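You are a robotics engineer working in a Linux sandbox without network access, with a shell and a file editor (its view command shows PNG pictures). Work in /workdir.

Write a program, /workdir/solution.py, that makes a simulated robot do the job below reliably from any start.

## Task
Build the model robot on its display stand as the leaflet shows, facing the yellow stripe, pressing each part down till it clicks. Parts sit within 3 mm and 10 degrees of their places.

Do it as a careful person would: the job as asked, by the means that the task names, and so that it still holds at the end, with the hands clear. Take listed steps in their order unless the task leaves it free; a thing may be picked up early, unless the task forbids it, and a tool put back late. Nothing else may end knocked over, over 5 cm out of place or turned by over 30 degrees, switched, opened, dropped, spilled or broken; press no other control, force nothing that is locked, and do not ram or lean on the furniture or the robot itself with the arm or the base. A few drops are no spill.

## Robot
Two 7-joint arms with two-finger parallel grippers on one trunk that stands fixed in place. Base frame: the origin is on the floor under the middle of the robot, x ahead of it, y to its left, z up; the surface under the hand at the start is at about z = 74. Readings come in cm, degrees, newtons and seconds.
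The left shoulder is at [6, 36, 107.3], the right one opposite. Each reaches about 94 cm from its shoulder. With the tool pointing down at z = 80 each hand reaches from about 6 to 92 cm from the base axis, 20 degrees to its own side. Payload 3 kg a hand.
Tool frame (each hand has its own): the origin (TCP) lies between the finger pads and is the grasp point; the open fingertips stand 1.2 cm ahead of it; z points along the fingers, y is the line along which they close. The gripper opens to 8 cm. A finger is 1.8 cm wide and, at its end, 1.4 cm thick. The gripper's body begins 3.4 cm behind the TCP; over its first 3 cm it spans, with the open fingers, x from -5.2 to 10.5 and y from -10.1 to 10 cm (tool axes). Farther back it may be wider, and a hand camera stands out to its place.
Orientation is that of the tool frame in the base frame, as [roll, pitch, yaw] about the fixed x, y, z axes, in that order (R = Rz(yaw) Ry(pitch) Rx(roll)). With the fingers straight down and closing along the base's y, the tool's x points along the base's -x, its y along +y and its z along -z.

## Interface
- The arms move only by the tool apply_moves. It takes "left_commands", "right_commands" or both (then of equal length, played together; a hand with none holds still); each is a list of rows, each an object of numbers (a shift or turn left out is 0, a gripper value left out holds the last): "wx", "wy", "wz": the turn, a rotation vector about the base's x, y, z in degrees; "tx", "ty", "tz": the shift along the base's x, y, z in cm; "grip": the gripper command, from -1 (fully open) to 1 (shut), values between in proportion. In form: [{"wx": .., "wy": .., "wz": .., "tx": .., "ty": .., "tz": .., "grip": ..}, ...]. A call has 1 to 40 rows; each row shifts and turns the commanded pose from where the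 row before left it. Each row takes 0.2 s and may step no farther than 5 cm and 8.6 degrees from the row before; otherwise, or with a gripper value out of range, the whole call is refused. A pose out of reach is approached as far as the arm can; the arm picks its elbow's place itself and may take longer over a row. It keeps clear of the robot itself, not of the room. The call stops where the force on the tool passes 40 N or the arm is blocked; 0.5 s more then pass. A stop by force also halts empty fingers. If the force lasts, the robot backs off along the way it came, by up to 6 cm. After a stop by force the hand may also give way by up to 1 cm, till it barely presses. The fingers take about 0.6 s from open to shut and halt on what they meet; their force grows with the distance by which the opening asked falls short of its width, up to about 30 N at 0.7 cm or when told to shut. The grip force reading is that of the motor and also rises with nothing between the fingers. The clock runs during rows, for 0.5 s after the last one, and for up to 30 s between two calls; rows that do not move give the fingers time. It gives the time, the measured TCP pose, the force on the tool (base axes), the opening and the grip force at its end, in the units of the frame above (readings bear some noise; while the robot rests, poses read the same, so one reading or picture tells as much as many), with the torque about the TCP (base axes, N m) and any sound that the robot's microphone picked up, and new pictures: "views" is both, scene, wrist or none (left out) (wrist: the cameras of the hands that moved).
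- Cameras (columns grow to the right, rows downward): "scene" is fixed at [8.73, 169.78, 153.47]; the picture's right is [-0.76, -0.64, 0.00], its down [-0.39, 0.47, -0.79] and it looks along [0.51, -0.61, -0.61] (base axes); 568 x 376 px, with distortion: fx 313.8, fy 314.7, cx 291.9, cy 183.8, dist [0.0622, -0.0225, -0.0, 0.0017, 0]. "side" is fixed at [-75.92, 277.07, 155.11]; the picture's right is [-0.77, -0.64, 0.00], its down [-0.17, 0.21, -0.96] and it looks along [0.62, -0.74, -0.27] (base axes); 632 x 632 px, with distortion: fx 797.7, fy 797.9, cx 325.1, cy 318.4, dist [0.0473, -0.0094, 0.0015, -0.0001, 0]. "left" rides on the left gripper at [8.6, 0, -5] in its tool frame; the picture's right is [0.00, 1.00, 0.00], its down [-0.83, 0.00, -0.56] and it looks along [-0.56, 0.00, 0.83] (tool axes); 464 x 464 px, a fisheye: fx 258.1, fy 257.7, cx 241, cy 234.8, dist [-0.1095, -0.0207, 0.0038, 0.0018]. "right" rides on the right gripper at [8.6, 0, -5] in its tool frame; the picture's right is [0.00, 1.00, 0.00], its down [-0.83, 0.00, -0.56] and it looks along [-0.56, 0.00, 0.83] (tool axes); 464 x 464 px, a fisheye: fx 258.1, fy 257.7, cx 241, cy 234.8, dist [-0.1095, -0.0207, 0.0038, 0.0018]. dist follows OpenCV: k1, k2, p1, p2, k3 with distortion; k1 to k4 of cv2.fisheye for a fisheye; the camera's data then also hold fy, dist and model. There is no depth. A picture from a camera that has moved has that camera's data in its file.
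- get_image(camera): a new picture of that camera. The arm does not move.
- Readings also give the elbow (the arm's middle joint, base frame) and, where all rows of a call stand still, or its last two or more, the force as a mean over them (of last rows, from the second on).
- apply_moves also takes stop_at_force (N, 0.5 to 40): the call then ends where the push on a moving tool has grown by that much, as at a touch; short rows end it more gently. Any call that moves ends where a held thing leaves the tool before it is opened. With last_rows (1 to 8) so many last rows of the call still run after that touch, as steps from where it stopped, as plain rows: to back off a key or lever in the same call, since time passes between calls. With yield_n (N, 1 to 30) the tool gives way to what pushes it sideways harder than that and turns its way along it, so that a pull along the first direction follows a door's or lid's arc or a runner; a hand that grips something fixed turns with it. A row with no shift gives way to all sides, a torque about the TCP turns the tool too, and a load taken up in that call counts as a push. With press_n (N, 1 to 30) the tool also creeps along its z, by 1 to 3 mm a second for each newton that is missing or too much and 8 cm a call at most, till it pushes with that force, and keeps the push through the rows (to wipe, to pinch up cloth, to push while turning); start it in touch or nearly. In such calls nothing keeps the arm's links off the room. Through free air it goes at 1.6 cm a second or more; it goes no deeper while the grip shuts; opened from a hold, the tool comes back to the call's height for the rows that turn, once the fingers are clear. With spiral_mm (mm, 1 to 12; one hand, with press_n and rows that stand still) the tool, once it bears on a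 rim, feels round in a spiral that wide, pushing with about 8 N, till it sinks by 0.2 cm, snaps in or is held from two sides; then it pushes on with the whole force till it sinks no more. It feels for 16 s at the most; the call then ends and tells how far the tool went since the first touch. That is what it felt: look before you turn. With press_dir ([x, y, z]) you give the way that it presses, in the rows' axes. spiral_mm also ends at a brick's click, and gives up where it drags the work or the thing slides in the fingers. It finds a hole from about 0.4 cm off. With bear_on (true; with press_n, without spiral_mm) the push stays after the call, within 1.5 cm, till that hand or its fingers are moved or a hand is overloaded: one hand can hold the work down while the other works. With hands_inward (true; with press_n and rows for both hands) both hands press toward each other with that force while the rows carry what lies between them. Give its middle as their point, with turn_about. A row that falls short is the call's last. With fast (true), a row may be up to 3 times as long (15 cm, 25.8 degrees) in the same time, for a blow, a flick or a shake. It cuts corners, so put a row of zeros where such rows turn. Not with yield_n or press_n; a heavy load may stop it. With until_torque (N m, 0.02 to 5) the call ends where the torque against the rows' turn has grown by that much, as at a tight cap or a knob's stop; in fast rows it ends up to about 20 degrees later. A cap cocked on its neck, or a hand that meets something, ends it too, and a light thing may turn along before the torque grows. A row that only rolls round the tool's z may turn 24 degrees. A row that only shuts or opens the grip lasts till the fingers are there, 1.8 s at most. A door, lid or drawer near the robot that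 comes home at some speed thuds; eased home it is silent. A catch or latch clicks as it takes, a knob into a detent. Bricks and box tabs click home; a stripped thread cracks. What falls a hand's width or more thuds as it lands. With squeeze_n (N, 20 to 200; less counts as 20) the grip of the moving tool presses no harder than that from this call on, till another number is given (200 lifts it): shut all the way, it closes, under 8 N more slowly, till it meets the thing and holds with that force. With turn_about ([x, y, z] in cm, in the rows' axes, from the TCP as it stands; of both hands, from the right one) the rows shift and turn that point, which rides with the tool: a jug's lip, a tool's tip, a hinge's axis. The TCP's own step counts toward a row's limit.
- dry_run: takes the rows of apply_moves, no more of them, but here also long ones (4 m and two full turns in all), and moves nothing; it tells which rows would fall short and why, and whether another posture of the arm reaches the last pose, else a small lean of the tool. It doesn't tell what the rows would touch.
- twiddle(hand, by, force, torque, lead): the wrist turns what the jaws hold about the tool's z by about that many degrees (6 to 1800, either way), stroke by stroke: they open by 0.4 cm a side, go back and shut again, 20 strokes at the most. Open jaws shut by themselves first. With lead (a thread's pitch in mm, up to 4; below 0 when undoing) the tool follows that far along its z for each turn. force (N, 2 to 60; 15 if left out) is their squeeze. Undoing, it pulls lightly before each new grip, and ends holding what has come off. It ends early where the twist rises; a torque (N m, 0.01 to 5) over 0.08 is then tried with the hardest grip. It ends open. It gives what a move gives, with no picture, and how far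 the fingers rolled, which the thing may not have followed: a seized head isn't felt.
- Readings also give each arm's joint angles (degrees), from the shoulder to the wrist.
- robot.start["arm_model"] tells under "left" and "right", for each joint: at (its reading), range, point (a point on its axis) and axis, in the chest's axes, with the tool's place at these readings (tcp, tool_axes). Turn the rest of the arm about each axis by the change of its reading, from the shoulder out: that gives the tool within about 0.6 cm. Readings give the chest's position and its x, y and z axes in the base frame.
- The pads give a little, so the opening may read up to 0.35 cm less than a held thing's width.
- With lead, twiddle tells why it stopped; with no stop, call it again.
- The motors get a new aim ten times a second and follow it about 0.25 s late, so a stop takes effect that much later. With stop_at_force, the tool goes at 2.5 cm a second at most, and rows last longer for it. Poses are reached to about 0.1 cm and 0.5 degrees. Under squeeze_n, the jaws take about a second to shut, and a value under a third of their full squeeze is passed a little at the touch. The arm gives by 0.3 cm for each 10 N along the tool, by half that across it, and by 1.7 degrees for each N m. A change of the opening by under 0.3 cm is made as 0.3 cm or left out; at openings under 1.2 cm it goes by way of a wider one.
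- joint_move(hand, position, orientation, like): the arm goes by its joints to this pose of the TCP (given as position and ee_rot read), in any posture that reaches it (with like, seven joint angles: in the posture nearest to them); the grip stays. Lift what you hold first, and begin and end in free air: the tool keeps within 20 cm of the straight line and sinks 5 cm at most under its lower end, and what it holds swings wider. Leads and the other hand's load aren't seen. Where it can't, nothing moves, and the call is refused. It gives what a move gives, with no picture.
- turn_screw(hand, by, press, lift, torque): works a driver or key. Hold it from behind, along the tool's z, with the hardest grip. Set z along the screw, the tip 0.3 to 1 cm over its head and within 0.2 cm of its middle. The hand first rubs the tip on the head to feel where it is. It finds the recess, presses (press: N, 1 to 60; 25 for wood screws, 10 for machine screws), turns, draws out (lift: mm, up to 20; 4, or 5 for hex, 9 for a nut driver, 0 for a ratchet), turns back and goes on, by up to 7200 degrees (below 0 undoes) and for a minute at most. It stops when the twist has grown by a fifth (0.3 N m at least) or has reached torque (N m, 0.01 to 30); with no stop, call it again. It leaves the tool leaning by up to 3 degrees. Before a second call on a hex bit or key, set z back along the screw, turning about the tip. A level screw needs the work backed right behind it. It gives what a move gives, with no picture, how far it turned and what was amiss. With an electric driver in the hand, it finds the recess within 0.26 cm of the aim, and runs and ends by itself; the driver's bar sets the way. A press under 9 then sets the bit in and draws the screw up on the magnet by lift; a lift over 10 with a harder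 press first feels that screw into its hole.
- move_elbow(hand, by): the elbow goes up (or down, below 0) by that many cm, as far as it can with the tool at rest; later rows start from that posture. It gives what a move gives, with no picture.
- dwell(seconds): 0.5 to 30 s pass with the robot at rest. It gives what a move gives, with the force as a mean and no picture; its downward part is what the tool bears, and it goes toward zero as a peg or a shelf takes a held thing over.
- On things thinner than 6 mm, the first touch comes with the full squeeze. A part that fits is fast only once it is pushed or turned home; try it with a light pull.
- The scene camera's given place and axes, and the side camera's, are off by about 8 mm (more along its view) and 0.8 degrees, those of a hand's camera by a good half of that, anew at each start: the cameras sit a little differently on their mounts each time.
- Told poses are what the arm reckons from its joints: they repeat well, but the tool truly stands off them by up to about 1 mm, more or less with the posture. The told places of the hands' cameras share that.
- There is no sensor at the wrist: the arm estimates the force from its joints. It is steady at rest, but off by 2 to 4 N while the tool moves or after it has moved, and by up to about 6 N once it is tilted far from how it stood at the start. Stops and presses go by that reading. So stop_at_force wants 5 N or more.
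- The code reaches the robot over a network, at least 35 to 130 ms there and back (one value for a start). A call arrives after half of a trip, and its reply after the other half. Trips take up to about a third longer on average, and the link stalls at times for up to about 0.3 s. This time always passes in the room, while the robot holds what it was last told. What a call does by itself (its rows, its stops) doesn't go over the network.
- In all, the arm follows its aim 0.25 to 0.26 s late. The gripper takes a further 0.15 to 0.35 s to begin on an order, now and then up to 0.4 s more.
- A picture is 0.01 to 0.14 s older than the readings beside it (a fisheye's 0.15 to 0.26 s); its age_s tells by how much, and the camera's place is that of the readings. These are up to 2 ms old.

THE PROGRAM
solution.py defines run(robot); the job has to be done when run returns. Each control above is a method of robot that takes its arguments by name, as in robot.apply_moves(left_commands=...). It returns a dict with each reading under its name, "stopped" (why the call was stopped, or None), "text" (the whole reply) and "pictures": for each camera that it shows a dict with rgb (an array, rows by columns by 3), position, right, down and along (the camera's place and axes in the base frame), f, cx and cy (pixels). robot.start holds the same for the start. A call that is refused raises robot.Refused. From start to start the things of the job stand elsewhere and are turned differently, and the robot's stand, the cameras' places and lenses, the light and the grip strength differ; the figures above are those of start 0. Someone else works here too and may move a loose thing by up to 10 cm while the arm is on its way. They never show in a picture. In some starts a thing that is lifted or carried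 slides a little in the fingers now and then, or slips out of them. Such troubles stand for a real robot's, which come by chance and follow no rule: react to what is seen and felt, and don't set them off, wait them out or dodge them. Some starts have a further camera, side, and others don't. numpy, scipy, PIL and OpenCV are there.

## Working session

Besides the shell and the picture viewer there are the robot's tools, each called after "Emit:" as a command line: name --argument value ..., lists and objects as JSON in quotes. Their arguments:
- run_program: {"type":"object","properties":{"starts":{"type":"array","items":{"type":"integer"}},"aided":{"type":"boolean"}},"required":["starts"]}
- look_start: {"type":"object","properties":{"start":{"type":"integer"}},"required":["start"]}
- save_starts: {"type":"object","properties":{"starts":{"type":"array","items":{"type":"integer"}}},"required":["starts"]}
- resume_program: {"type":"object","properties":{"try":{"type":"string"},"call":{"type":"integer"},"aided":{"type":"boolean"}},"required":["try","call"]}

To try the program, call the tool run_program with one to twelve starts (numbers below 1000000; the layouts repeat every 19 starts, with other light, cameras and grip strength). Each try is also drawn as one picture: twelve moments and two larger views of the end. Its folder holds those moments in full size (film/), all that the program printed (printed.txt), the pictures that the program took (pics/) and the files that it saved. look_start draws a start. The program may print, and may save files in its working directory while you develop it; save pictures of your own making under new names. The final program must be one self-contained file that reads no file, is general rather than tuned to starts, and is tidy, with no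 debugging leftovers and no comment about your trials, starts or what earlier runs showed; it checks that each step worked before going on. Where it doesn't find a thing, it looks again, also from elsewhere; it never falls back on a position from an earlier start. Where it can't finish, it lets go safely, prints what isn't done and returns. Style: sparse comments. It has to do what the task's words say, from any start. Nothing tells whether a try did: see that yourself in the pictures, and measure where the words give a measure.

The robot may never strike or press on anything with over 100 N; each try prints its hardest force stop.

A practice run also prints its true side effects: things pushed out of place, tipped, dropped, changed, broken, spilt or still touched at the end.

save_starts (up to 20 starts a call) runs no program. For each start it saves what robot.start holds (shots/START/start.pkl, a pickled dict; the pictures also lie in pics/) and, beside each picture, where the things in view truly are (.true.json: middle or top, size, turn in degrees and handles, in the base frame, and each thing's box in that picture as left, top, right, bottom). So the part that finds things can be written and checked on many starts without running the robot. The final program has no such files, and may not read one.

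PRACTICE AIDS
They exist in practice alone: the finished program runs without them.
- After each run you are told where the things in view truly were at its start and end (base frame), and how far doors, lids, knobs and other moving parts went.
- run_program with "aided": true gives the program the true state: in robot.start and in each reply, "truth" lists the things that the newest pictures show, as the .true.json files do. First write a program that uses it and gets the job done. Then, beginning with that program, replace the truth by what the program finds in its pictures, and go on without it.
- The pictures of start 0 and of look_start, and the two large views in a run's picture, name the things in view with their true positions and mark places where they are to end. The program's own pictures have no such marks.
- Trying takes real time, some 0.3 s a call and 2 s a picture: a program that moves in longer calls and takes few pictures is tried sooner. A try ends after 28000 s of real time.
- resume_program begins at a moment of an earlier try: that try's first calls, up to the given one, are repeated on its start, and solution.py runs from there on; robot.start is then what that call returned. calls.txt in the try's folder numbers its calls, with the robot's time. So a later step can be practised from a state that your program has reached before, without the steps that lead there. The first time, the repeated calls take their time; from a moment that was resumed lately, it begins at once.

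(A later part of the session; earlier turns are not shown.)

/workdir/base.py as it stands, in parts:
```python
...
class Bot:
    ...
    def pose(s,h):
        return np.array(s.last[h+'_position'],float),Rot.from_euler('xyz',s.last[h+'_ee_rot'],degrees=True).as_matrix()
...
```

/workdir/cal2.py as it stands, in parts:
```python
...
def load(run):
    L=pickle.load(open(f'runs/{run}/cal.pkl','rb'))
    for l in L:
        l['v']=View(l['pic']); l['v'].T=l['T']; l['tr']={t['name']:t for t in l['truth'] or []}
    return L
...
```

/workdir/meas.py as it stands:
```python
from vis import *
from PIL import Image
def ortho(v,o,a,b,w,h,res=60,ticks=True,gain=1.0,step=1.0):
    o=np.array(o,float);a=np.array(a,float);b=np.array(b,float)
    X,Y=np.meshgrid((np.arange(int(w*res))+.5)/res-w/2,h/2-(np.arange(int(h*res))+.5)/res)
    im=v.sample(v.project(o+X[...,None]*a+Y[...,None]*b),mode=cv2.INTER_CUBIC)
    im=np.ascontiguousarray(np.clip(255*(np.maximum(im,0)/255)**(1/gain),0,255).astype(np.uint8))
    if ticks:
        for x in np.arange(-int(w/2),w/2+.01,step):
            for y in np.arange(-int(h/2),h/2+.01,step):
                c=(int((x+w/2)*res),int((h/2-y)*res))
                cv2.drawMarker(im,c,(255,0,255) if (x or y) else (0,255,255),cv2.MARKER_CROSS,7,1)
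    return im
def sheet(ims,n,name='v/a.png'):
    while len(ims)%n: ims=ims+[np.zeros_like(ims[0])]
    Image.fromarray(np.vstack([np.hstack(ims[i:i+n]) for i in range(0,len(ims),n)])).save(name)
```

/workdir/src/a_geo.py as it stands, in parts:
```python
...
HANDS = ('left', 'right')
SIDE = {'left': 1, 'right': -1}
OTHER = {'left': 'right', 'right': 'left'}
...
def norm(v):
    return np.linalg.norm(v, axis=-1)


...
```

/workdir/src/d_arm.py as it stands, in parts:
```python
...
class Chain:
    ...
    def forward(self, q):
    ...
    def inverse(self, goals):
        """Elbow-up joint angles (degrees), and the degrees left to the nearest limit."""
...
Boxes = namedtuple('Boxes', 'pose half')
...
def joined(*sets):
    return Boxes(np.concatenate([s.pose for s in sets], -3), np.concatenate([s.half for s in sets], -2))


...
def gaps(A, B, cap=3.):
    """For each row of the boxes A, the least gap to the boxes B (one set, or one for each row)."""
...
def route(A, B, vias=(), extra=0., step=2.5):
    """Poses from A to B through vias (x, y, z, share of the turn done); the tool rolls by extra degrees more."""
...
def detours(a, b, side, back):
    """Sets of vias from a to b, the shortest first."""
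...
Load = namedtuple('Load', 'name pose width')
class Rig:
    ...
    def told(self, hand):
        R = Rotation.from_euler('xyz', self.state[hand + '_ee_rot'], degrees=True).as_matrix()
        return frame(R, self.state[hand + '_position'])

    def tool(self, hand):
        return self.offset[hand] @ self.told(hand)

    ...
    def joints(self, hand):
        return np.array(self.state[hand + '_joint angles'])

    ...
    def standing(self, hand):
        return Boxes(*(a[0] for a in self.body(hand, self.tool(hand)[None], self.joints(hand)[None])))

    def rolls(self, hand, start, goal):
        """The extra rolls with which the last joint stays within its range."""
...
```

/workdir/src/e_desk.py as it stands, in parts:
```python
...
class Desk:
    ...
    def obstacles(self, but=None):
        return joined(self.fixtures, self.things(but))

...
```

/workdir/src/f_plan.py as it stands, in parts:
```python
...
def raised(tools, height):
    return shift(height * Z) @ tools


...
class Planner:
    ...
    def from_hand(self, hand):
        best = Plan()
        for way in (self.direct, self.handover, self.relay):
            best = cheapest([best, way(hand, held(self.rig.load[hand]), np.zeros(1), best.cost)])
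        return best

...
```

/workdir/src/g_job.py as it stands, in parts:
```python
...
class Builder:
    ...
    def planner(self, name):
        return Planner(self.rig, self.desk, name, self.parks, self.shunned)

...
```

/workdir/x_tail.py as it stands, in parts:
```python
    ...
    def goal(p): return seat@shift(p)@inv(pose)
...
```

```bash
cd /workdir; export OMP_NUM_THREADS=1; cat >> dv.py <<'E'
class Fake:
    Refused=ValueError; start={}
    def dry_run(s,**k): return {'text':''}
def state(run,call):
    S=pickle.load(open(glob.glob(f'runs/{run}*')[0]+'/log.pkl','rb'))['states']; call=max(c for c in S if c<=call)
    S=pickle.loads(S[call]); new=lambda c,d:(o:=c.__new__(c),vars(o).update(d))[0]
    rig=new(Rig,S['rig']); rig.robot=Fake(); rig.state=S['state']; rig.chain={h:new(Chain,S['chain'][h]) for h in HANDS}; rig.load={h:L and Load(*L) for h,L in S['load'].items()}
    B=new(Builder,S['builder']); B.rig=rig; B.desk=new(Desk,S['desk']); B.desk.fixtures=Boxes(*B.desk.fixtures); return B
def why(rig,hand,goal,obstacles,n=12):
    start,chain=rig.tool(hand),rig.chain[hand]; obstacles=joined(obstacles,rig.standing(OTHER[hand]))
    print('from',start[:3,3],start[:3,2],start[:3,0],'to',goal[:3,3],goal[:3,2],goal[:3,0],'q',rig.joints(hand),chain.inverse(goal[None]),'rolls',rig.rolls(hand,start,goal))
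    ways=detours(start[:3,3],goal[:3,3],SIDE[hand],4 if rig.load[hand] else 12)
    for extra,vias in list(itertools.product(rig.rolls(hand,start,goal),ways))[::5][:n]:
        poses=np.concatenate([start[None],route(start,goal,vias,extra)]); q,room=chain.inverse(poses)
        body=rig.body(hand,poses,q); gap=gaps(body,obstacles,2.); k=gap.argmin()
        each=[gaps(Boxes(body.pose[k:k+1,j:j+1],body.half[k:k+1,j:j+1]),obstacles,2.)[0] for j in range(body.pose.shape[1])]
        print(extra,np.round(vias[1:2],1),'room',room.min().round(),room.argmin(),q[room.argmin()].round(),'gap',gap.min().round(1),k,len(gap),'box',np.argmin(each))
E
python3 - <<'E'
from dv import *
B=state('015_start22',519); p=B.planner('shield').from_hand('right'); why(B.rig,'right',p.tool,B.desk.obstacles())
B=state('015_start26',506); p=B.planner('beacon').from_hand('left'); why(B.rig,'left',raised(p.tool,4.5),B.desk.obstacles())
B=state('015_start26',621); p=B.planner('shield').from_hand('right'); why(B.rig,'right',p.tool,B.desk.obstacles())
print(np.degrees(B.rig.chain['right'].low),np.degrees(B.rig.chain['right'].high))
E
```

```text
from [ 67.98 -38.89  80.18] [ 0.15 -0.22 -0.97] [ 0.55 -0.79  0.26] to [70.5  18.04 81.8 ] [ 0.35  0.61 -0.71] [ 0.13 -0.78 -0.61] q [-23.1  37.   21.1 113.4 -50.6  31.2 -87.8] (array([[  37.97,   63.26,    6.64,   68.66,   58.13,   10.61, -105.51]]), array([35.74])) rolls [0]
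0 [] room 36.0 23 [  38.   63.    7.   69.   58.   11. -106.] gap -4.5 12 25 box 7
0 [[ 69.2 -10.4  83.    0.5]] room 36.0 30 [  38.   63.    7.   69.   58.   11. -106.] gap -4.2 15 32 box 7
0 [[ 69.2 -24.4  81.    1. ]] room 36.0 30 [  38.   63.    7.   69.   58.   11. -106.] gap -4.8 21 32 box 7
0 [[ 65.2 -10.4  81.    0. ]] room 36.0 25 [  38.   63.    7.   69.   58.   11. -106.] gap -4.4 10 27 box 7
0 [[ 69.2 -24.4  83.    1. ]] room 36.0 35 [  38.   63.    7.   69.   58.   11. -106.] gap -4.6 24 37 box 7
0 [[ 69.2 -10.4  88.    0.5]] room 36.0 34 [  38.   63.    7.   69.   58.   11. -106.] gap -1.9 19 36 box 6
0 [[ 69.2 -10.4  88.    1. ]] room 36.0 34 [  38.   63.    7.   69.   58.   11. -106.] gap -3.0 20 36 box 7
0 [[ 65.2 -10.4  88.    0. ]] room 36.0 34 [  38.   63.    7.   69.   58.   11. -106.] gap -2.5 15 36 box 7
0 [[ 65.2 -10.4  93.    0.5]] room 36.0 38 [  38.   63.    7.   69.   58.   11. -106.] gap -2.8 32 40 box 15
0 [[ 65.2 -24.4  93.    0. ]] room 36.0 38 [  38.   63.    7.   69.   58.   11. -106.] gap -2.8 32 40 box 15
0 [[ 69.2 -24.4  99.    0.5]] room 36.0 41 [  38.   63.    7.   69.   58.   11. -106.] gap -2.6 36 43 box 15
0 [[ 69.2 -24.4  99.    0. ]] room 36.0 41 [  38.   63.    7.   69.   58.   11. -106.] gap -2.6 36 43 box 15
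from [46.44 -6.04 79.55] [-0.01 -0.01 -1.  ] [-0.87  0.5   0.01] to [57.33  0.34 97.96] [-0.02  0.   -1.  ] [ 1.    0.03 -0.02] q [-96.  -40.2 142.7 116.4  41.2  37.3 -11.1] (array([[  34.7 ,   18.83,    0.01,  107.  ,    0.51,   54.96, -144.12]]), array([64.88])) rolls [0]
0 [] room 55.0 0 [ 46.  32.   0. 119.   1.  29.  15.] gap -2.9 5 21 box 7
0 [[51.9 -2.8 93.   0.5]] room 54.0 3 [ 46.  24.   0. 120.   1.  36.  15.] gap 0.4 7 28 box 7
0 [[51.9 -2.8 90.5  0. ]] room 54.0 2 [ 46.  27.   0. 120.   1.  33.  15.] gap 0.2 5 29 box 7
0 [[47.9 -2.8 90.5  0. ]] room 52.0 7 [ 43.  17.   0. 122.   1.  41.  12.] gap 0.7 0 29 box 8
0 [[47.9 -2.8 93.   1. ]] room 53.0 24 [  43.   15.    0.  121.    1.   45. -136.] gap 0.3 7 32 box 7
0 [[51.9 -2.8 99.   0.5]] room 54.0 3 [ 46.  23.   0. 120.   1.  37.  15.] gap 0.7 0 34 box 8
0 [[51.9 -2.8 99.   1. ]] room 54.0 3 [ 46.  23.   0. 120.   1.  37.  15.] gap 0.7 0 36 box 8
0 [[51.9 11.2 88.8  0. ]] room 41.0 9 [ 28.  12.   0. 133.   1.  35.  -2.] gap -0.3 2 31 box 7
0 [[51.9 11.2 90.5  0. ]] room 41.0 11 [ 28.  10.   0. 133.   1.  37.  -2.] gap 0.7 0 33 box 8
0 [[ 51.9  -2.8 104.    0.5]] room 54.0 3 [ 46.  23.   0. 120.   1.  37.  15.] gap 0.7 0 38 box 8
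0 [[47.9 11.2 95.5  0.5]] room 36.0 17 [ 31.  -0.   0. 138.   1.  43. -74.] gap 0.7 0 30 box 8
0 [[ 47.9  -2.8 104.    0. ]] room 54.0 3 [ 46.  23.   0. 120.   1.  37.  15.] gap 0.7 0 39 box 8
from [ 55.03 -30.04  79.76] [-0.01 -0.   -1.  ] [-1.   -0.01  0.01] to [50.43 27.99 85.8 ] [ 0.61  0.35 -0.71] [-0.08 -0.86 -0.5 ] q [-21.7  24.8  25.2 136.1 -26.   24.1  25.1] (array([[ 61.85,  47.8 , -11.2 ,  88.43, -72.95,  11.22,  50.98]]), array([44.22])) rolls [0]
0 [] room 28.0 17 [ 65.  35. -22. 121. -21.  -5.  19.] gap -2.9 15 26 box 7
0 [[52.7 -1.  84.4  0.5]] room 29.0 22 [ 67.  36. -24. 118. -30.  -4.  25.] gap -2.9 19 30 box 7
0 [[ 48.7 -15.   84.4   0.5]] room 19.0 18 [ 55.  23. -12. 142.  11. -14. -16.] gap -0.6 21 32 box 7
0 [[ 48.7 -15.   82.8   0. ]] room 32.0 6 [ 23.  16.  -0. 142.  -0.  23.  23.] gap -0.8 19 28 box 7
0 [[ 52.7 -15.   84.4   1. ]] room -1.0 17 [ 10.  25.   7. 152. -10. -33. -40.] gap -1.5 23 40 box 17
0 [[52.7 -1.  88.   0.5]] room 33.0 10 [ 21.  11.   0. 141.   4.  20.   1.] gap -1.4 21 34 box 7
0 [[52.7 -1.  88.   1. ]] room 1.0 21 [ 47.  26.  -7. 141.  11. -32. -44.] gap -0.3 20 38 box 17
0 [[ 48.7 -15.   88.    0. ]] room 32.0 11 [ 23.   7.  -0. 142.  -0.  31.  23.] gap 0.3 22 35 box 7
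0 [[ 48.7 -15.   93.    0.5]] room 19.0 15 [ 27.  -3.   0. 155.  10.   5. -20.] gap 1.1 34 40 box 11
0 [[48.7 -1.  93.   0. ]] room 36.0 3 [  7.  12.  -0. 138.  -0.  30.   7.] gap 1.1 36 42 box 11
0 [[ 52.7 -15.   99.    0.5]] room 27.0 17 [ 25.  -6.   0. 147.   7.  17. -20.] gap -1.0 36 45 box 12
0 [[ 52.7 -15.   99.    0. ]] room 36.0 3 [  7.  11.  -0. 138.  -0.  31.   7.] gap -1.0 35 44 box 12
[-164.  -99. -164.    6. -164.  -33. -209.] [164.  99. 164. 174. 164. 179. 119.]
```

```bash
cd /workdir; export OMP_NUM_THREADS=1; cat > d25.py <<'E'
from dv import *
for run in sys.argv[1:]:
    S=pickle.load(open(glob.glob(f'runs/{run}*')[0]+'/log.pkl','rb'))['states']; print(run)
    for c in list(S)[::3]:
        B=state(run,c); row=f'{c:4}'
        for h in HANDS:
            q=B.rig.joints(h); n=B.rig.chain[h].inverse(B.rig.told(h)[None])[0][0]
            e=[B.rig.chain[h].forward(np.radians(a[None]))[2][0,3] for a in(q,n)]
            row+=f"  {str(q[:3].round()):18} {str(n[:3].round()):16} elbow off {norm(e[0]-e[1]):4.1f}"
        print(row)
E
python3 d25.py 015_start26 015_start22
```

```text
015_start26
  49  [ -6. -42.   2.]   [ -4. -42.  -0.] elbow off  0.8  [  2. -42.  -5.]   [ -3. -41.  -0.] elbow off  2.1
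  99  [-138.   57.  135.] [ -4. -42.   0.] elbow off 22.1  [30. 34.  9.]      [38. 34. -0.]    elbow off  2.1
 147  [-46. -53.  41.]   [ -4. -42.   0.] elbow off 19.3  [18. 42. 27.]      [41. 38. -0.]    elbow off  6.9
 194  [-120.  -17.  126.] [2. 9. 1.]       elbow off  8.3  [-11. -42.   8.]   [ -3. -42.   0.] elbow off  3.3
 243  [-137.   55.  136.] [ -4. -41.  -0.] elbow off 21.5  [-3. 23.  8.]      [ 3. 23.  1.]    elbow off  1.3
 285  [-137.   55.  136.] [ -4. -41.  -0.] elbow off 21.6  [-6. 19. 33.]      [25. 17.  1.]    elbow off  5.1
 332  [-155.   46.  151.] [ -4. -41.   0.] elbow off 12.3  [14. 39. 36.]      [42. 34. -0.]    elbow off  7.8
 378  [-155.   46.  151.] [ -4. -41.   0.] elbow off 12.5  [-16.  14.  26.]   [15. 12.  0.]    elbow off  4.6
 410  [33. 28. 23.]      [58. 26. -2.]    elbow off  6.0  [-25. -44.  22.]   [ -3. -42.   0.] elbow off  9.2
 456  [-139.   55.  136.] [ -4. -41.   0.] elbow off 21.4  [37. 42. 13.]      [51. 41. -2.]    elbow off  4.5
 488  [-138.   56.  136.] [ -4. -42.   0.] elbow off 21.5  [47. 22.  3.]      [53. 22. -3.]    elbow off  1.1
 539  [-138.   56.  135.] [ -4. -41.   0.] elbow off 21.8  [-12.  29.  34.]   [27. 23. -0.]    elbow off  9.8
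 581  [-32.  40.  70.]   [30. 16.  0.]    elbow off 17.6  [-31. -47.  28.]   [ -3. -42.  -0.] elbow off 12.1
 621  [-136.   58.  133.] [ -4. -41.   0.] elbow off 23.4  [-22.  25.  25.]   [ 7. 22. -0.]    elbow off  6.6
 669  [-8. 42. 55.]      [42. 26.  0.]    elbow off 15.4  [ 42. -56. -44.]   [ -3. -42.   0.] elbow off 21.7
015_start22
  49  [  9. -10.   1.]   [ 10. -10.   0.] elbow off  0.1  [-11.  -8.  -3.]   [-14.  -8.   0.] elbow off  0.2
  95  [34. 58. -5.]      [30. 57.  1.]    elbow off  1.2  [-48. -10.  33.]   [-14.  -8.  -0.] elbow off  2.9
 140  [ -2. -10.  12.]   [10. -9.  0.]    elbow off  1.1  [21. 50.  8.]      [27. 50. -0.]    elbow off  1.9
 189  [-18.  53.  42.]   [18. 42. -1.]    elbow off 13.3  [-24.  -8.   9.]   [-15.  -8.   0.] elbow off  0.7
 235  [-52. -19.  59.]   [ 10. -10.  -0.] elbow off  9.1  [ 6. 47. 30.]      [30. 43.  2.]    elbow off  8.2
 275  [-52. -19.  59.]   [ 10. -10.  -0.] elbow off  9.0  [-13.  36.  28.]   [10. 33.  1.]    elbow off  6.4
 317  [-19.  54.  50.]   [26. 38.  0.]    elbow off 16.6  [-22.  -8.   8.]   [-14.  -8.  -0.] elbow off  0.6
 363  [-100.   25.  113.] [ 10. -10.  -0.] elbow off 12.7  [-17.  38.   2.]   [-15.  38.   0.] elbow off  0.6
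 396  [-100.   25.  113.] [ 10. -10.  -0.] elbow off 12.8  [-15.  38.  14.]   [-3. 37.  1.]    elbow off  3.4
 434  [-99.  26. 113.]   [10. -9. -0.]    elbow off 12.9  [ 2. 38. 25.]      [22. 35. -0.]    elbow off  5.1
 472  [-99.  26. 113.]   [ 10. -10.  -0.] elbow off 13.0  [-9. 37. 31.]      [17. 32.  0.]    elbow off  6.8
 519  [-100.   25.  113.] [10. -9.  0.]    elbow off 12.5  [-23.  37.  21.]   [-0. 34. -2.]    elbow off  6.8
```

```bash
cd /workdir && ls && wc -l src/*
```

```text
base.py
build.py
cal1.py
cal2.py
cam.py
d1.py
d10.py
d11.py
d12.py
d13.py
d14.py
d15.py
d16.py
d17.py
d18.py
d19.py
d2.py
d20.py
d21.py
d22.py
d23.py
d24.py
d25.py
d3.py
d4.py
d5.py
d6.py
d7.py
d8.py
d9.py
dev_log.py
dev_survey.py
dimfit.py
dims.py
dv.py
faces.py
init9.py
meas.py
mk.py
model.py
parts.py
pics
poses9.pkl
runs
shots
show.py
solution.py
src
start0
sv.py
t1.py
t_col.py
t_ik.py
tab.py
tr.sh
v
vis.py
x1.py
x_tail.py
  125 src/a_geo.py
  166 src/b_shapes.py
  392 src/c_vision.py
  344 src/d_arm.py
  114 src/e_desk.py
  294 src/f_plan.py
  359 src/g_job.py
 1794 total
```

```bash
cd /workdir && cat src/a_geo.py src/b_shapes.py
```

```text
"""Builds the model robot on its display stand, part by part as the leaflet shows.

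Lengths are in cm. Poses are 4 x 4 matrices. A part's frame has its origin in its socket,
x toward the model's green side, y toward its back and z up.
"""
import itertools
from collections import namedtuple
from functools import lru_cache

import cv2
import numpy as np
from scipy import ndimage
from scipy.spatial import ConvexHull
from scipy.spatial.transform import Rotation

X, Y, Z = np.eye(3)
HANDS = ('left', 'right')
SIDE = {'left': 1, 'right': -1}
OTHER = {'left': 'right', 'right': 'left'}


class Trouble(Exception):
    """A step did not work out as planned."""


class NoWay(Trouble):
    """A move was not begun because no free way for it was found."""


class Moved(Trouble):
    """The stand is not where it was last seen."""


class Unsure(Trouble):
    """It is not clear how a part sits in the hand."""


class Lost(Trouble):
    """The work cannot go on."""


# ---------------------------------------------------------------- geometry

def norm(v):
    return np.linalg.norm(v, axis=-1)


def unit(v):
    return v / (norm(v)[..., None] + 1e-12)


def frame(R=np.eye(3), p=np.zeros(3)):
    R, p = np.asarray(R, float), np.asarray(p, float)
    T = np.zeros(np.broadcast_shapes(R.shape[:-2], p.shape[:-1]) + (4, 4))
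    T[..., :3, :3], T[..., :3, 3], T[..., 3, 3] = R, p, 1
    return T


def shift(p):
    return frame(p=p)


def placed(T, position):
    return frame(T[..., :3, :3], position)


def turn(axis, degrees):
    return frame(Rotation.from_rotvec(np.multiply.outer(np.radians(degrees), axis)).as_matrix())


def twist(x):
    return frame(Rotation.from_rotvec(x[3:6]).as_matrix(), x[:3])


def untwist(T):
    return np.concatenate([T[..., :3, 3], Rotation.from_matrix(T[..., :3, :3]).as_rotvec()], -1)


def inv(T):
    R = np.swapaxes(T[..., :3, :3], -1, -2)
    return frame(R, -(R @ T[..., :3, 3:])[..., 0])


def apply(T, points):
    moved = points @ np.swapaxes(T[..., :3, :3], -1, -2)
    return moved + (T[:3, 3] if T.ndim == 2 else T[..., None, :3, 3])


def angle(a, b):
    return np.degrees(np.arccos(np.clip((unit(a) * unit(b)).sum(-1), -1, 1)))


def swing(a, b):
    """The least turn that takes direction a to direction b."""
    axis = np.cross(a, b)
    if norm(axis) < 1e-6:
        axis = np.cross(a, X if abs(a[0]) < .9 else Y)
    return turn(unit(axis), angle(a, b))


def heading(T):
    return np.degrees(np.arctan2(T[1, 0], T[0, 0]))


def apart(A, B, point=np.zeros(3)):
    """Distance at a point of the body, and angle, between two of its poses."""
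    return norm(apply(A, point) - apply(B, point)), np.degrees(norm(untwist(inv(A) @ B)[3:]))


def lattice(*axes):
    return np.stack(np.meshgrid(*axes, indexing='ij'), -1).reshape(-1, len(axes))


def solve(residual, size, scale, stiffness, rounds=3, pull=None):
    """Robust Gauss-Newton from zero; stiffness weighs the unknowns, or else pull(x)."""
    pull = pull or (lambda x: x)
    x, steps = np.zeros(size), 1e-5 * np.eye(size)
    for _ in range(rounds):
        r, d = residual(x), pull(x)
        J = np.stack([residual(x + e) - r for e in steps], 1) * 1e5
        K = np.stack([pull(x + e) - d for e in steps], 1) * 1e5
        weight = 1 / (1 + (r / scale) ** 2)
        x = x - np.linalg.solve((J.T * weight) @ J + (K.T * stiffness) @ K + 1e-6 * np.eye(size),
                                J.T @ (weight * r) + K.T @ (stiffness * d))
    return x
from a_geo import *


# ---------------------------------------------------------------- shapes

DARK, GREY, WHITE, ORANGE, RED, GREEN, YELLOW, TEAL, WOOD, BLUE = range(10)
Solid = namedtuple('Solid', 'colour corners rounded')


def block(colour, x0, x1, y0, y1, z0, z1, radius=0.):
    low, high = np.array([x0, y0, z0], float), np.array([x1, y1, z1], float)
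    bevel = np.minimum(.586 * radius, .45 * (high - low))
    signs = lattice(*[(-1, 1)] * 3)
    corners = np.vstack([(low + high) / 2 + signs * ((high - low) / 2 - bevel * (1 - e)) for e in np.eye(3)])
    return Solid(colour, np.unique(corners.round(6), axis=0), radius > 0)


def rod(colour, u, v, *rings, axis=2):
    """A round solid through rings of (place along the axis, radius)."""
    a = np.arange(16) * np.pi / 8
    corners = np.vstack([np.c_[u + r * np.cos(a), v + r * np.sin(a), np.full(16, w)] for w, r in rings])
    return Solid(colour, np.roll(corners, (axis + 1) % 3, 1), True)


def slab(colour, outline, w0, w1, axis=2):
    corners = np.array([(u, v, w) for u, v in outline for w in (w0, w1)], float)
    return Solid(colour, np.roll(corners, (axis + 1) % 3, 1), False)


def peg(x, y, z):
    return block(GREY, x - .33, x + .33, y - .33, y + .33, z, z + .68)


def red_twin(solids):
    return [Solid(RED if s.colour == GREEN else s.colour, s.corners * (-1, 1, 1), s.rounded) for s in solids]


class Shape:
    """A body made of convex solids, with points along its edges."""

    def __init__(self, solids, step=.2):
        self.solids, planes, edges = solids, [], []
        for index, solid in enumerate(solids):
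            hull = ConvexHull(solid.corners)
            faces = hull.equations
            planes.append(faces[np.unique(faces.round(4) + 0., axis=0, return_index=True)[1]])
            for face, neighbours in enumerate(hull.neighbors):
                for k, other in enumerate(neighbours):
                    if other > face and faces[face, :3] @ faces[other, :3] < .999:
                        a, b = solid.corners[np.delete(hull.simplices[face], k)]
                        count = max(1, round(norm(b - a) / step))
                        rest = (*unit(b - a), *faces[face, :3], *faces[other, :3], norm(b - a) / count, index)
                        edges += [(*(a + (b - a) * (i + .5) / count), *rest) for i in range(count)]
        self.points, self.along, self.face_a, self.face_b, rest = np.split(np.array(edges), (3, 6, 9, 12), 1)
        self.length, self.owner = rest[:, 0], rest[:, 1].astype(int)
        self.planes = planes
        self.colours = np.array([s.colour for s in solids])
        self.rounded = np.array([s.rounded for s in solids])
        self.bounds = np.array([np.c_[s.corners.min(0), s.corners.max(0)].ravel() for s in solids])
        self.corners = np.vstack([s.corners for s in solids])
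        self.middle = (self.corners.min(0) + self.corners.max(0)) / 2
        self.radius = norm(self.corners - self.middle).max()

    def cast(self, origin, rays):
        """Where the rays first hit, in ray lengths (inf for a miss), which solid, and its normal there."""
        origin = np.broadcast_to(origin, rays.shape)
        depth, which, normal = np.full(len(rays), np.inf), np.zeros(len(rays), int), np.zeros((len(rays), 3))
        rays = np.where(np.abs(rays) < 1e-9, 1e-9, rays)
        for index, (planes, bounds) in enumerate(zip(self.planes, self.bounds)):
            a, b = (bounds[0::2] - origin) / rays, (bounds[1::2] - origin) / rays
            i = np.flatnonzero(np.minimum(a, b).max(1) < np.minimum(np.maximum(a, b).min(1), depth))
            if len(i):
                slope = rays[i] @ planes[:, :3].T + 1e-12
                t = -(origin[i] @ planes[:, :3].T + planes[:, 3]) / slope
                entry, leave = np.where(slope < 0, t, -np.inf), np.where(slope < 0, np.inf, t).min(1)
                near = entry.max(1)
                hit = (near <= leave) & (near > 0) & (near < depth[i])
                depth[i[hit]], which[i[hit]], normal[i[hit]] = near[hit], index, planes[entry[hit].argmax(1), :3]
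        return depth, which, normal

    def outline(self, eye):
        """Edge points seen from the eye: their indices, outward directions, and the colours in and out (-1: none)."""
        rays = self.points - eye
        a, b = (rays * self.face_a).sum(1) < 0, (rays * self.face_b).sum(1) < 0
        i = np.flatnonzero(a != b)
        rays = rays[i]
        out = unit(np.cross(self.along[i], rays))
        out *= np.sign((out * (self.face_a[i] + self.face_b[i])).sum(1) + 1e-9)[:, None]
        depth, which, _ = self.cast(eye, np.vstack([rays - .015 * out, rays + .01 * out, rays + .08 * out]))
        depth, which = depth.reshape(3, -1), which.reshape(3, -1)
        seen = np.isfinite(depth[0]) & (which[0] == self.owner[i]) & (depth[1] > 1 - .06 / norm(rays))
        beyond = np.where(np.isfinite(depth[2]), self.colours[which[2]], -1)
        return i[seen], out[seen], self.colours[which[0]][seen], beyond[seen]


def plinth(inset, z):
    corners = [(7 - inset, 3.5 - .4 * inset), (4.5 - .4 * inset, 6 - inset)]
    return [(x * a, y * b, z) for x, y in corners for a in (-1, 1) for b in (-1, 1)]


LEG = [block(DARK, -1.38, 1.38, -3, 1.76, 0, 1.2, .12), block(ORANGE, -1.26, 1.26, -1.27, 1.45, 1.2, 4.57, .3),
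       block(WHITE, -.87, .87, -.87, 1.07, 4.57, 6.78, .25), peg(0, 0, 6.8),
       block(ORANGE, -1.1, 1.1, -2.92, -1.75, 1.2, 1.36, .1), block(GREEN, -.88, .88, -1.8, -1.25, 3.24, 4.98, .2),
       block(GREEN, 1.25, 1.77, -.6, 1.06, 1.82, 3.8, .15)]
ARM = [block(GREY, -.7, 3.1, -.98, .98, 0, 1.3, .1), peg(2, 0, 1.3), block(WHITE, 1.31, 2.89, -.78, .78, -2.75, 0, .15),
       block(ORANGE, 1.05, 3.15, -3.15, 1.15, -4.55, -2.78, .2), block(GREEN, .97, 3.23, -3.78, -3.13, -4.57, -2.75, .05),
       block(DARK, 1.25, 2.95, -5.58, -3.82, -4.45, -2.9, .1), peg(2.1, -4.7, -2.9)]
GUARD = [block(GREEN, -1.37, 1.37, -1.47, 1.47, 0, 1.56, .3), block(WHITE, -.9, .9, -1, 1, 1.56, 1.62)]
SOLIDS = {
    'stand': [Solid(DARK, np.array(plinth(.15, -1.4) + plinth(0, -1.22) + plinth(0, -.18) + plinth(.15, 0)), True),
              block(GREEN, 4, 5.2, -.8, .8, 0, .03), block(RED, -5.2, -4, -.8, .8, 0, .03),
              block(YELLOW, -4, 4, -5.5, -4.3, 0, .03), peg(2.1, 0, 0), peg(-2.1, 0, 0)],
    'green leg': LEG, 'red leg': red_twin(LEG),
    'waist': [block(GREY, -3.17, 3.17, -1.38, 1.58, 0, 1.69, .2), peg(0, 0, 1.7),
              block(ORANGE, -.75, .75, -1.76, -1.38, .18, 1.6, .1), block(WHITE, 1.22, 2.78, -1.49, -1.38, .4, 1.4, .05),
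              block(WHITE, -2.78, -1.22, -1.49, -1.38, .4, 1.4, .05)],
    'chest': [block(DARK, -1.8, 1.8, -1.4, 1.4, 0, 1.2, .1), block(ORANGE, -2.47, 2.47, -1.87, 1.57, 1.2, 4.37, .35),
              peg(0, 0, 4.4), block(GREEN, 2.47, 4.3, -.89, .89, 1.9, 2.68, .08), peg(3.5, 0, 2.7),
              block(RED, -4.3, -2.47, -.89, .89, 1.9, 2.68, .08), peg(-3.5, 0, 2.7),
              block(GREY, -.88, .88, 1.4, 3.4, .4, 1.2, .08), peg(0, 2.6, 1.2),
              block(TEAL, -1.2, 1.2, -1.98, -1.87, 2.31, 3.73)],
    'backpack': [block(GREY, -1.87, 1.87, -.9, 1.02, 0, 3.16, .15), block(YELLOW, -.7, .7, 1.02, 1.1, .78, 2.56),
                 rod(DARK, 1.1, .12, (3.16, .58), (4.56, .58)), rod(DARK, -1.1, .12, (3.16, .58), (4.56, .58))],
    'green arm': ARM, 'red arm': red_twin(ARM),
    'head': [block(WHITE, -1.46, 1.46, -1.37, 1.37, 0, 2.57, .25), rod(GREY, 0, 0, (2.57, .3), (3.12, .3)),
             rod(ORANGE, 0, 1.42, (1.46, .6), (1.59, .6), axis=0), rod(ORANGE, 0, 1.42, (-1.59, .6), (-1.46, .6), axis=0),
             block(TEAL, -1.18, 1.18, -1.47, -1.37, 1.12, 1.95)],
    'beacon': [rod(DARK, 0, 0, (0, .8), (.72, .8)), rod(YELLOW, 0, 0, (.72, .78), (1.3, .78), (1.7, .58), (1.97, .25))],
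    'green guard': GUARD, 'red guard': red_twin(GUARD),
    'shield': [block(GREY, -.77, .77, -1.1, .7, 0, 1.38, .08),
               slab(WHITE, [(2.97, -1.98), (2.97, 1.98), (-1.55, 1.98), (-3.05, 1), (-3.05, -1), (-1.55, -1.98)], -1.5, -1.1, axis=1)],
    'mallet': [block(DARK, -.68, .68, -.68, .68, 0, 1.38, .08), rod(GREY, 0, 0, (1.38, .32), (4.02, .32)),
               block(YELLOW, -.78, .78, -1.47, 1.47, 4.02, 5.57, .12)],
}
SHAPES = {name: Shape(solids) for name, solids in SOLIDS.items()}

# The leaflet's order, with each part's socket in the stand's frame.
SEATS = {'green leg': (2.1, 0, 0), 'red leg': (-2.1, 0, 0), 'waist': (0, 0, 6.8), 'chest': (0, 0, 8.5),
         'backpack': (0, 2.6, 9.7), 'green arm': (3.5, 0, 11.2), 'red arm': (-3.5, 0, 11.2), 'head': (0, 0, 12.9),
         'beacon': (0, 0, 15.5), 'green guard': (5.5, 0, 12.5), 'red guard': (-5.5, 0, 12.5),
         'shield': (5.6, -4.7, 8.3), 'mallet': (-5.6, -4.7, 8.3)}


def symmetries(name):
    period = {'beacon': 15, 'mallet': 180, 'green guard': 180, 'red guard': 180}.get(name, 360)
    return turn(Z, np.arange(0, 360, period))


@lru_cache(None)
def rests(name, steadiness):
    """The poses on the plane z = 0, with the middle over the origin, from which a part takes so many degrees to tip."""
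    shape = SHAPES[name]
    volumes = [ConvexHull(solid.corners).volume for solid in shape.solids]
    centre = np.average([solid.corners.mean(0) for solid in shape.solids], 0, volumes)
    hull = ConvexHull(shape.corners)
    found = []
    for face in hull.equations[np.argsort(-(hull.equations @ np.r_[centre, 1]))]:
        foot = centre - (face @ np.r_[centre, 1]) * face[:3]
        touching = shape.corners[shape.corners @ face[:3] + face[3] > -.01]
        T = swing(face[:3], -Z)
        edges = ConvexHull(apply(T, touching)[:, :2]).equations
        steady = np.degrees(np.arctan2(-(edges @ np.r_[apply(T, foot)[:2], 1]).max(), norm(centre - foot)))
        twins = symmetries(name)[:, :3, :3] @ -face[:3]
        if steady > steadiness and all(angle(twins, U[2, :3]).min() > 20 for U in found):
            found.append(shift([*-apply(T, shape.middle)[:2], -face[3]]) @ T)
    return found if name != 'stand' else [shift(1.4 * Z)]
```

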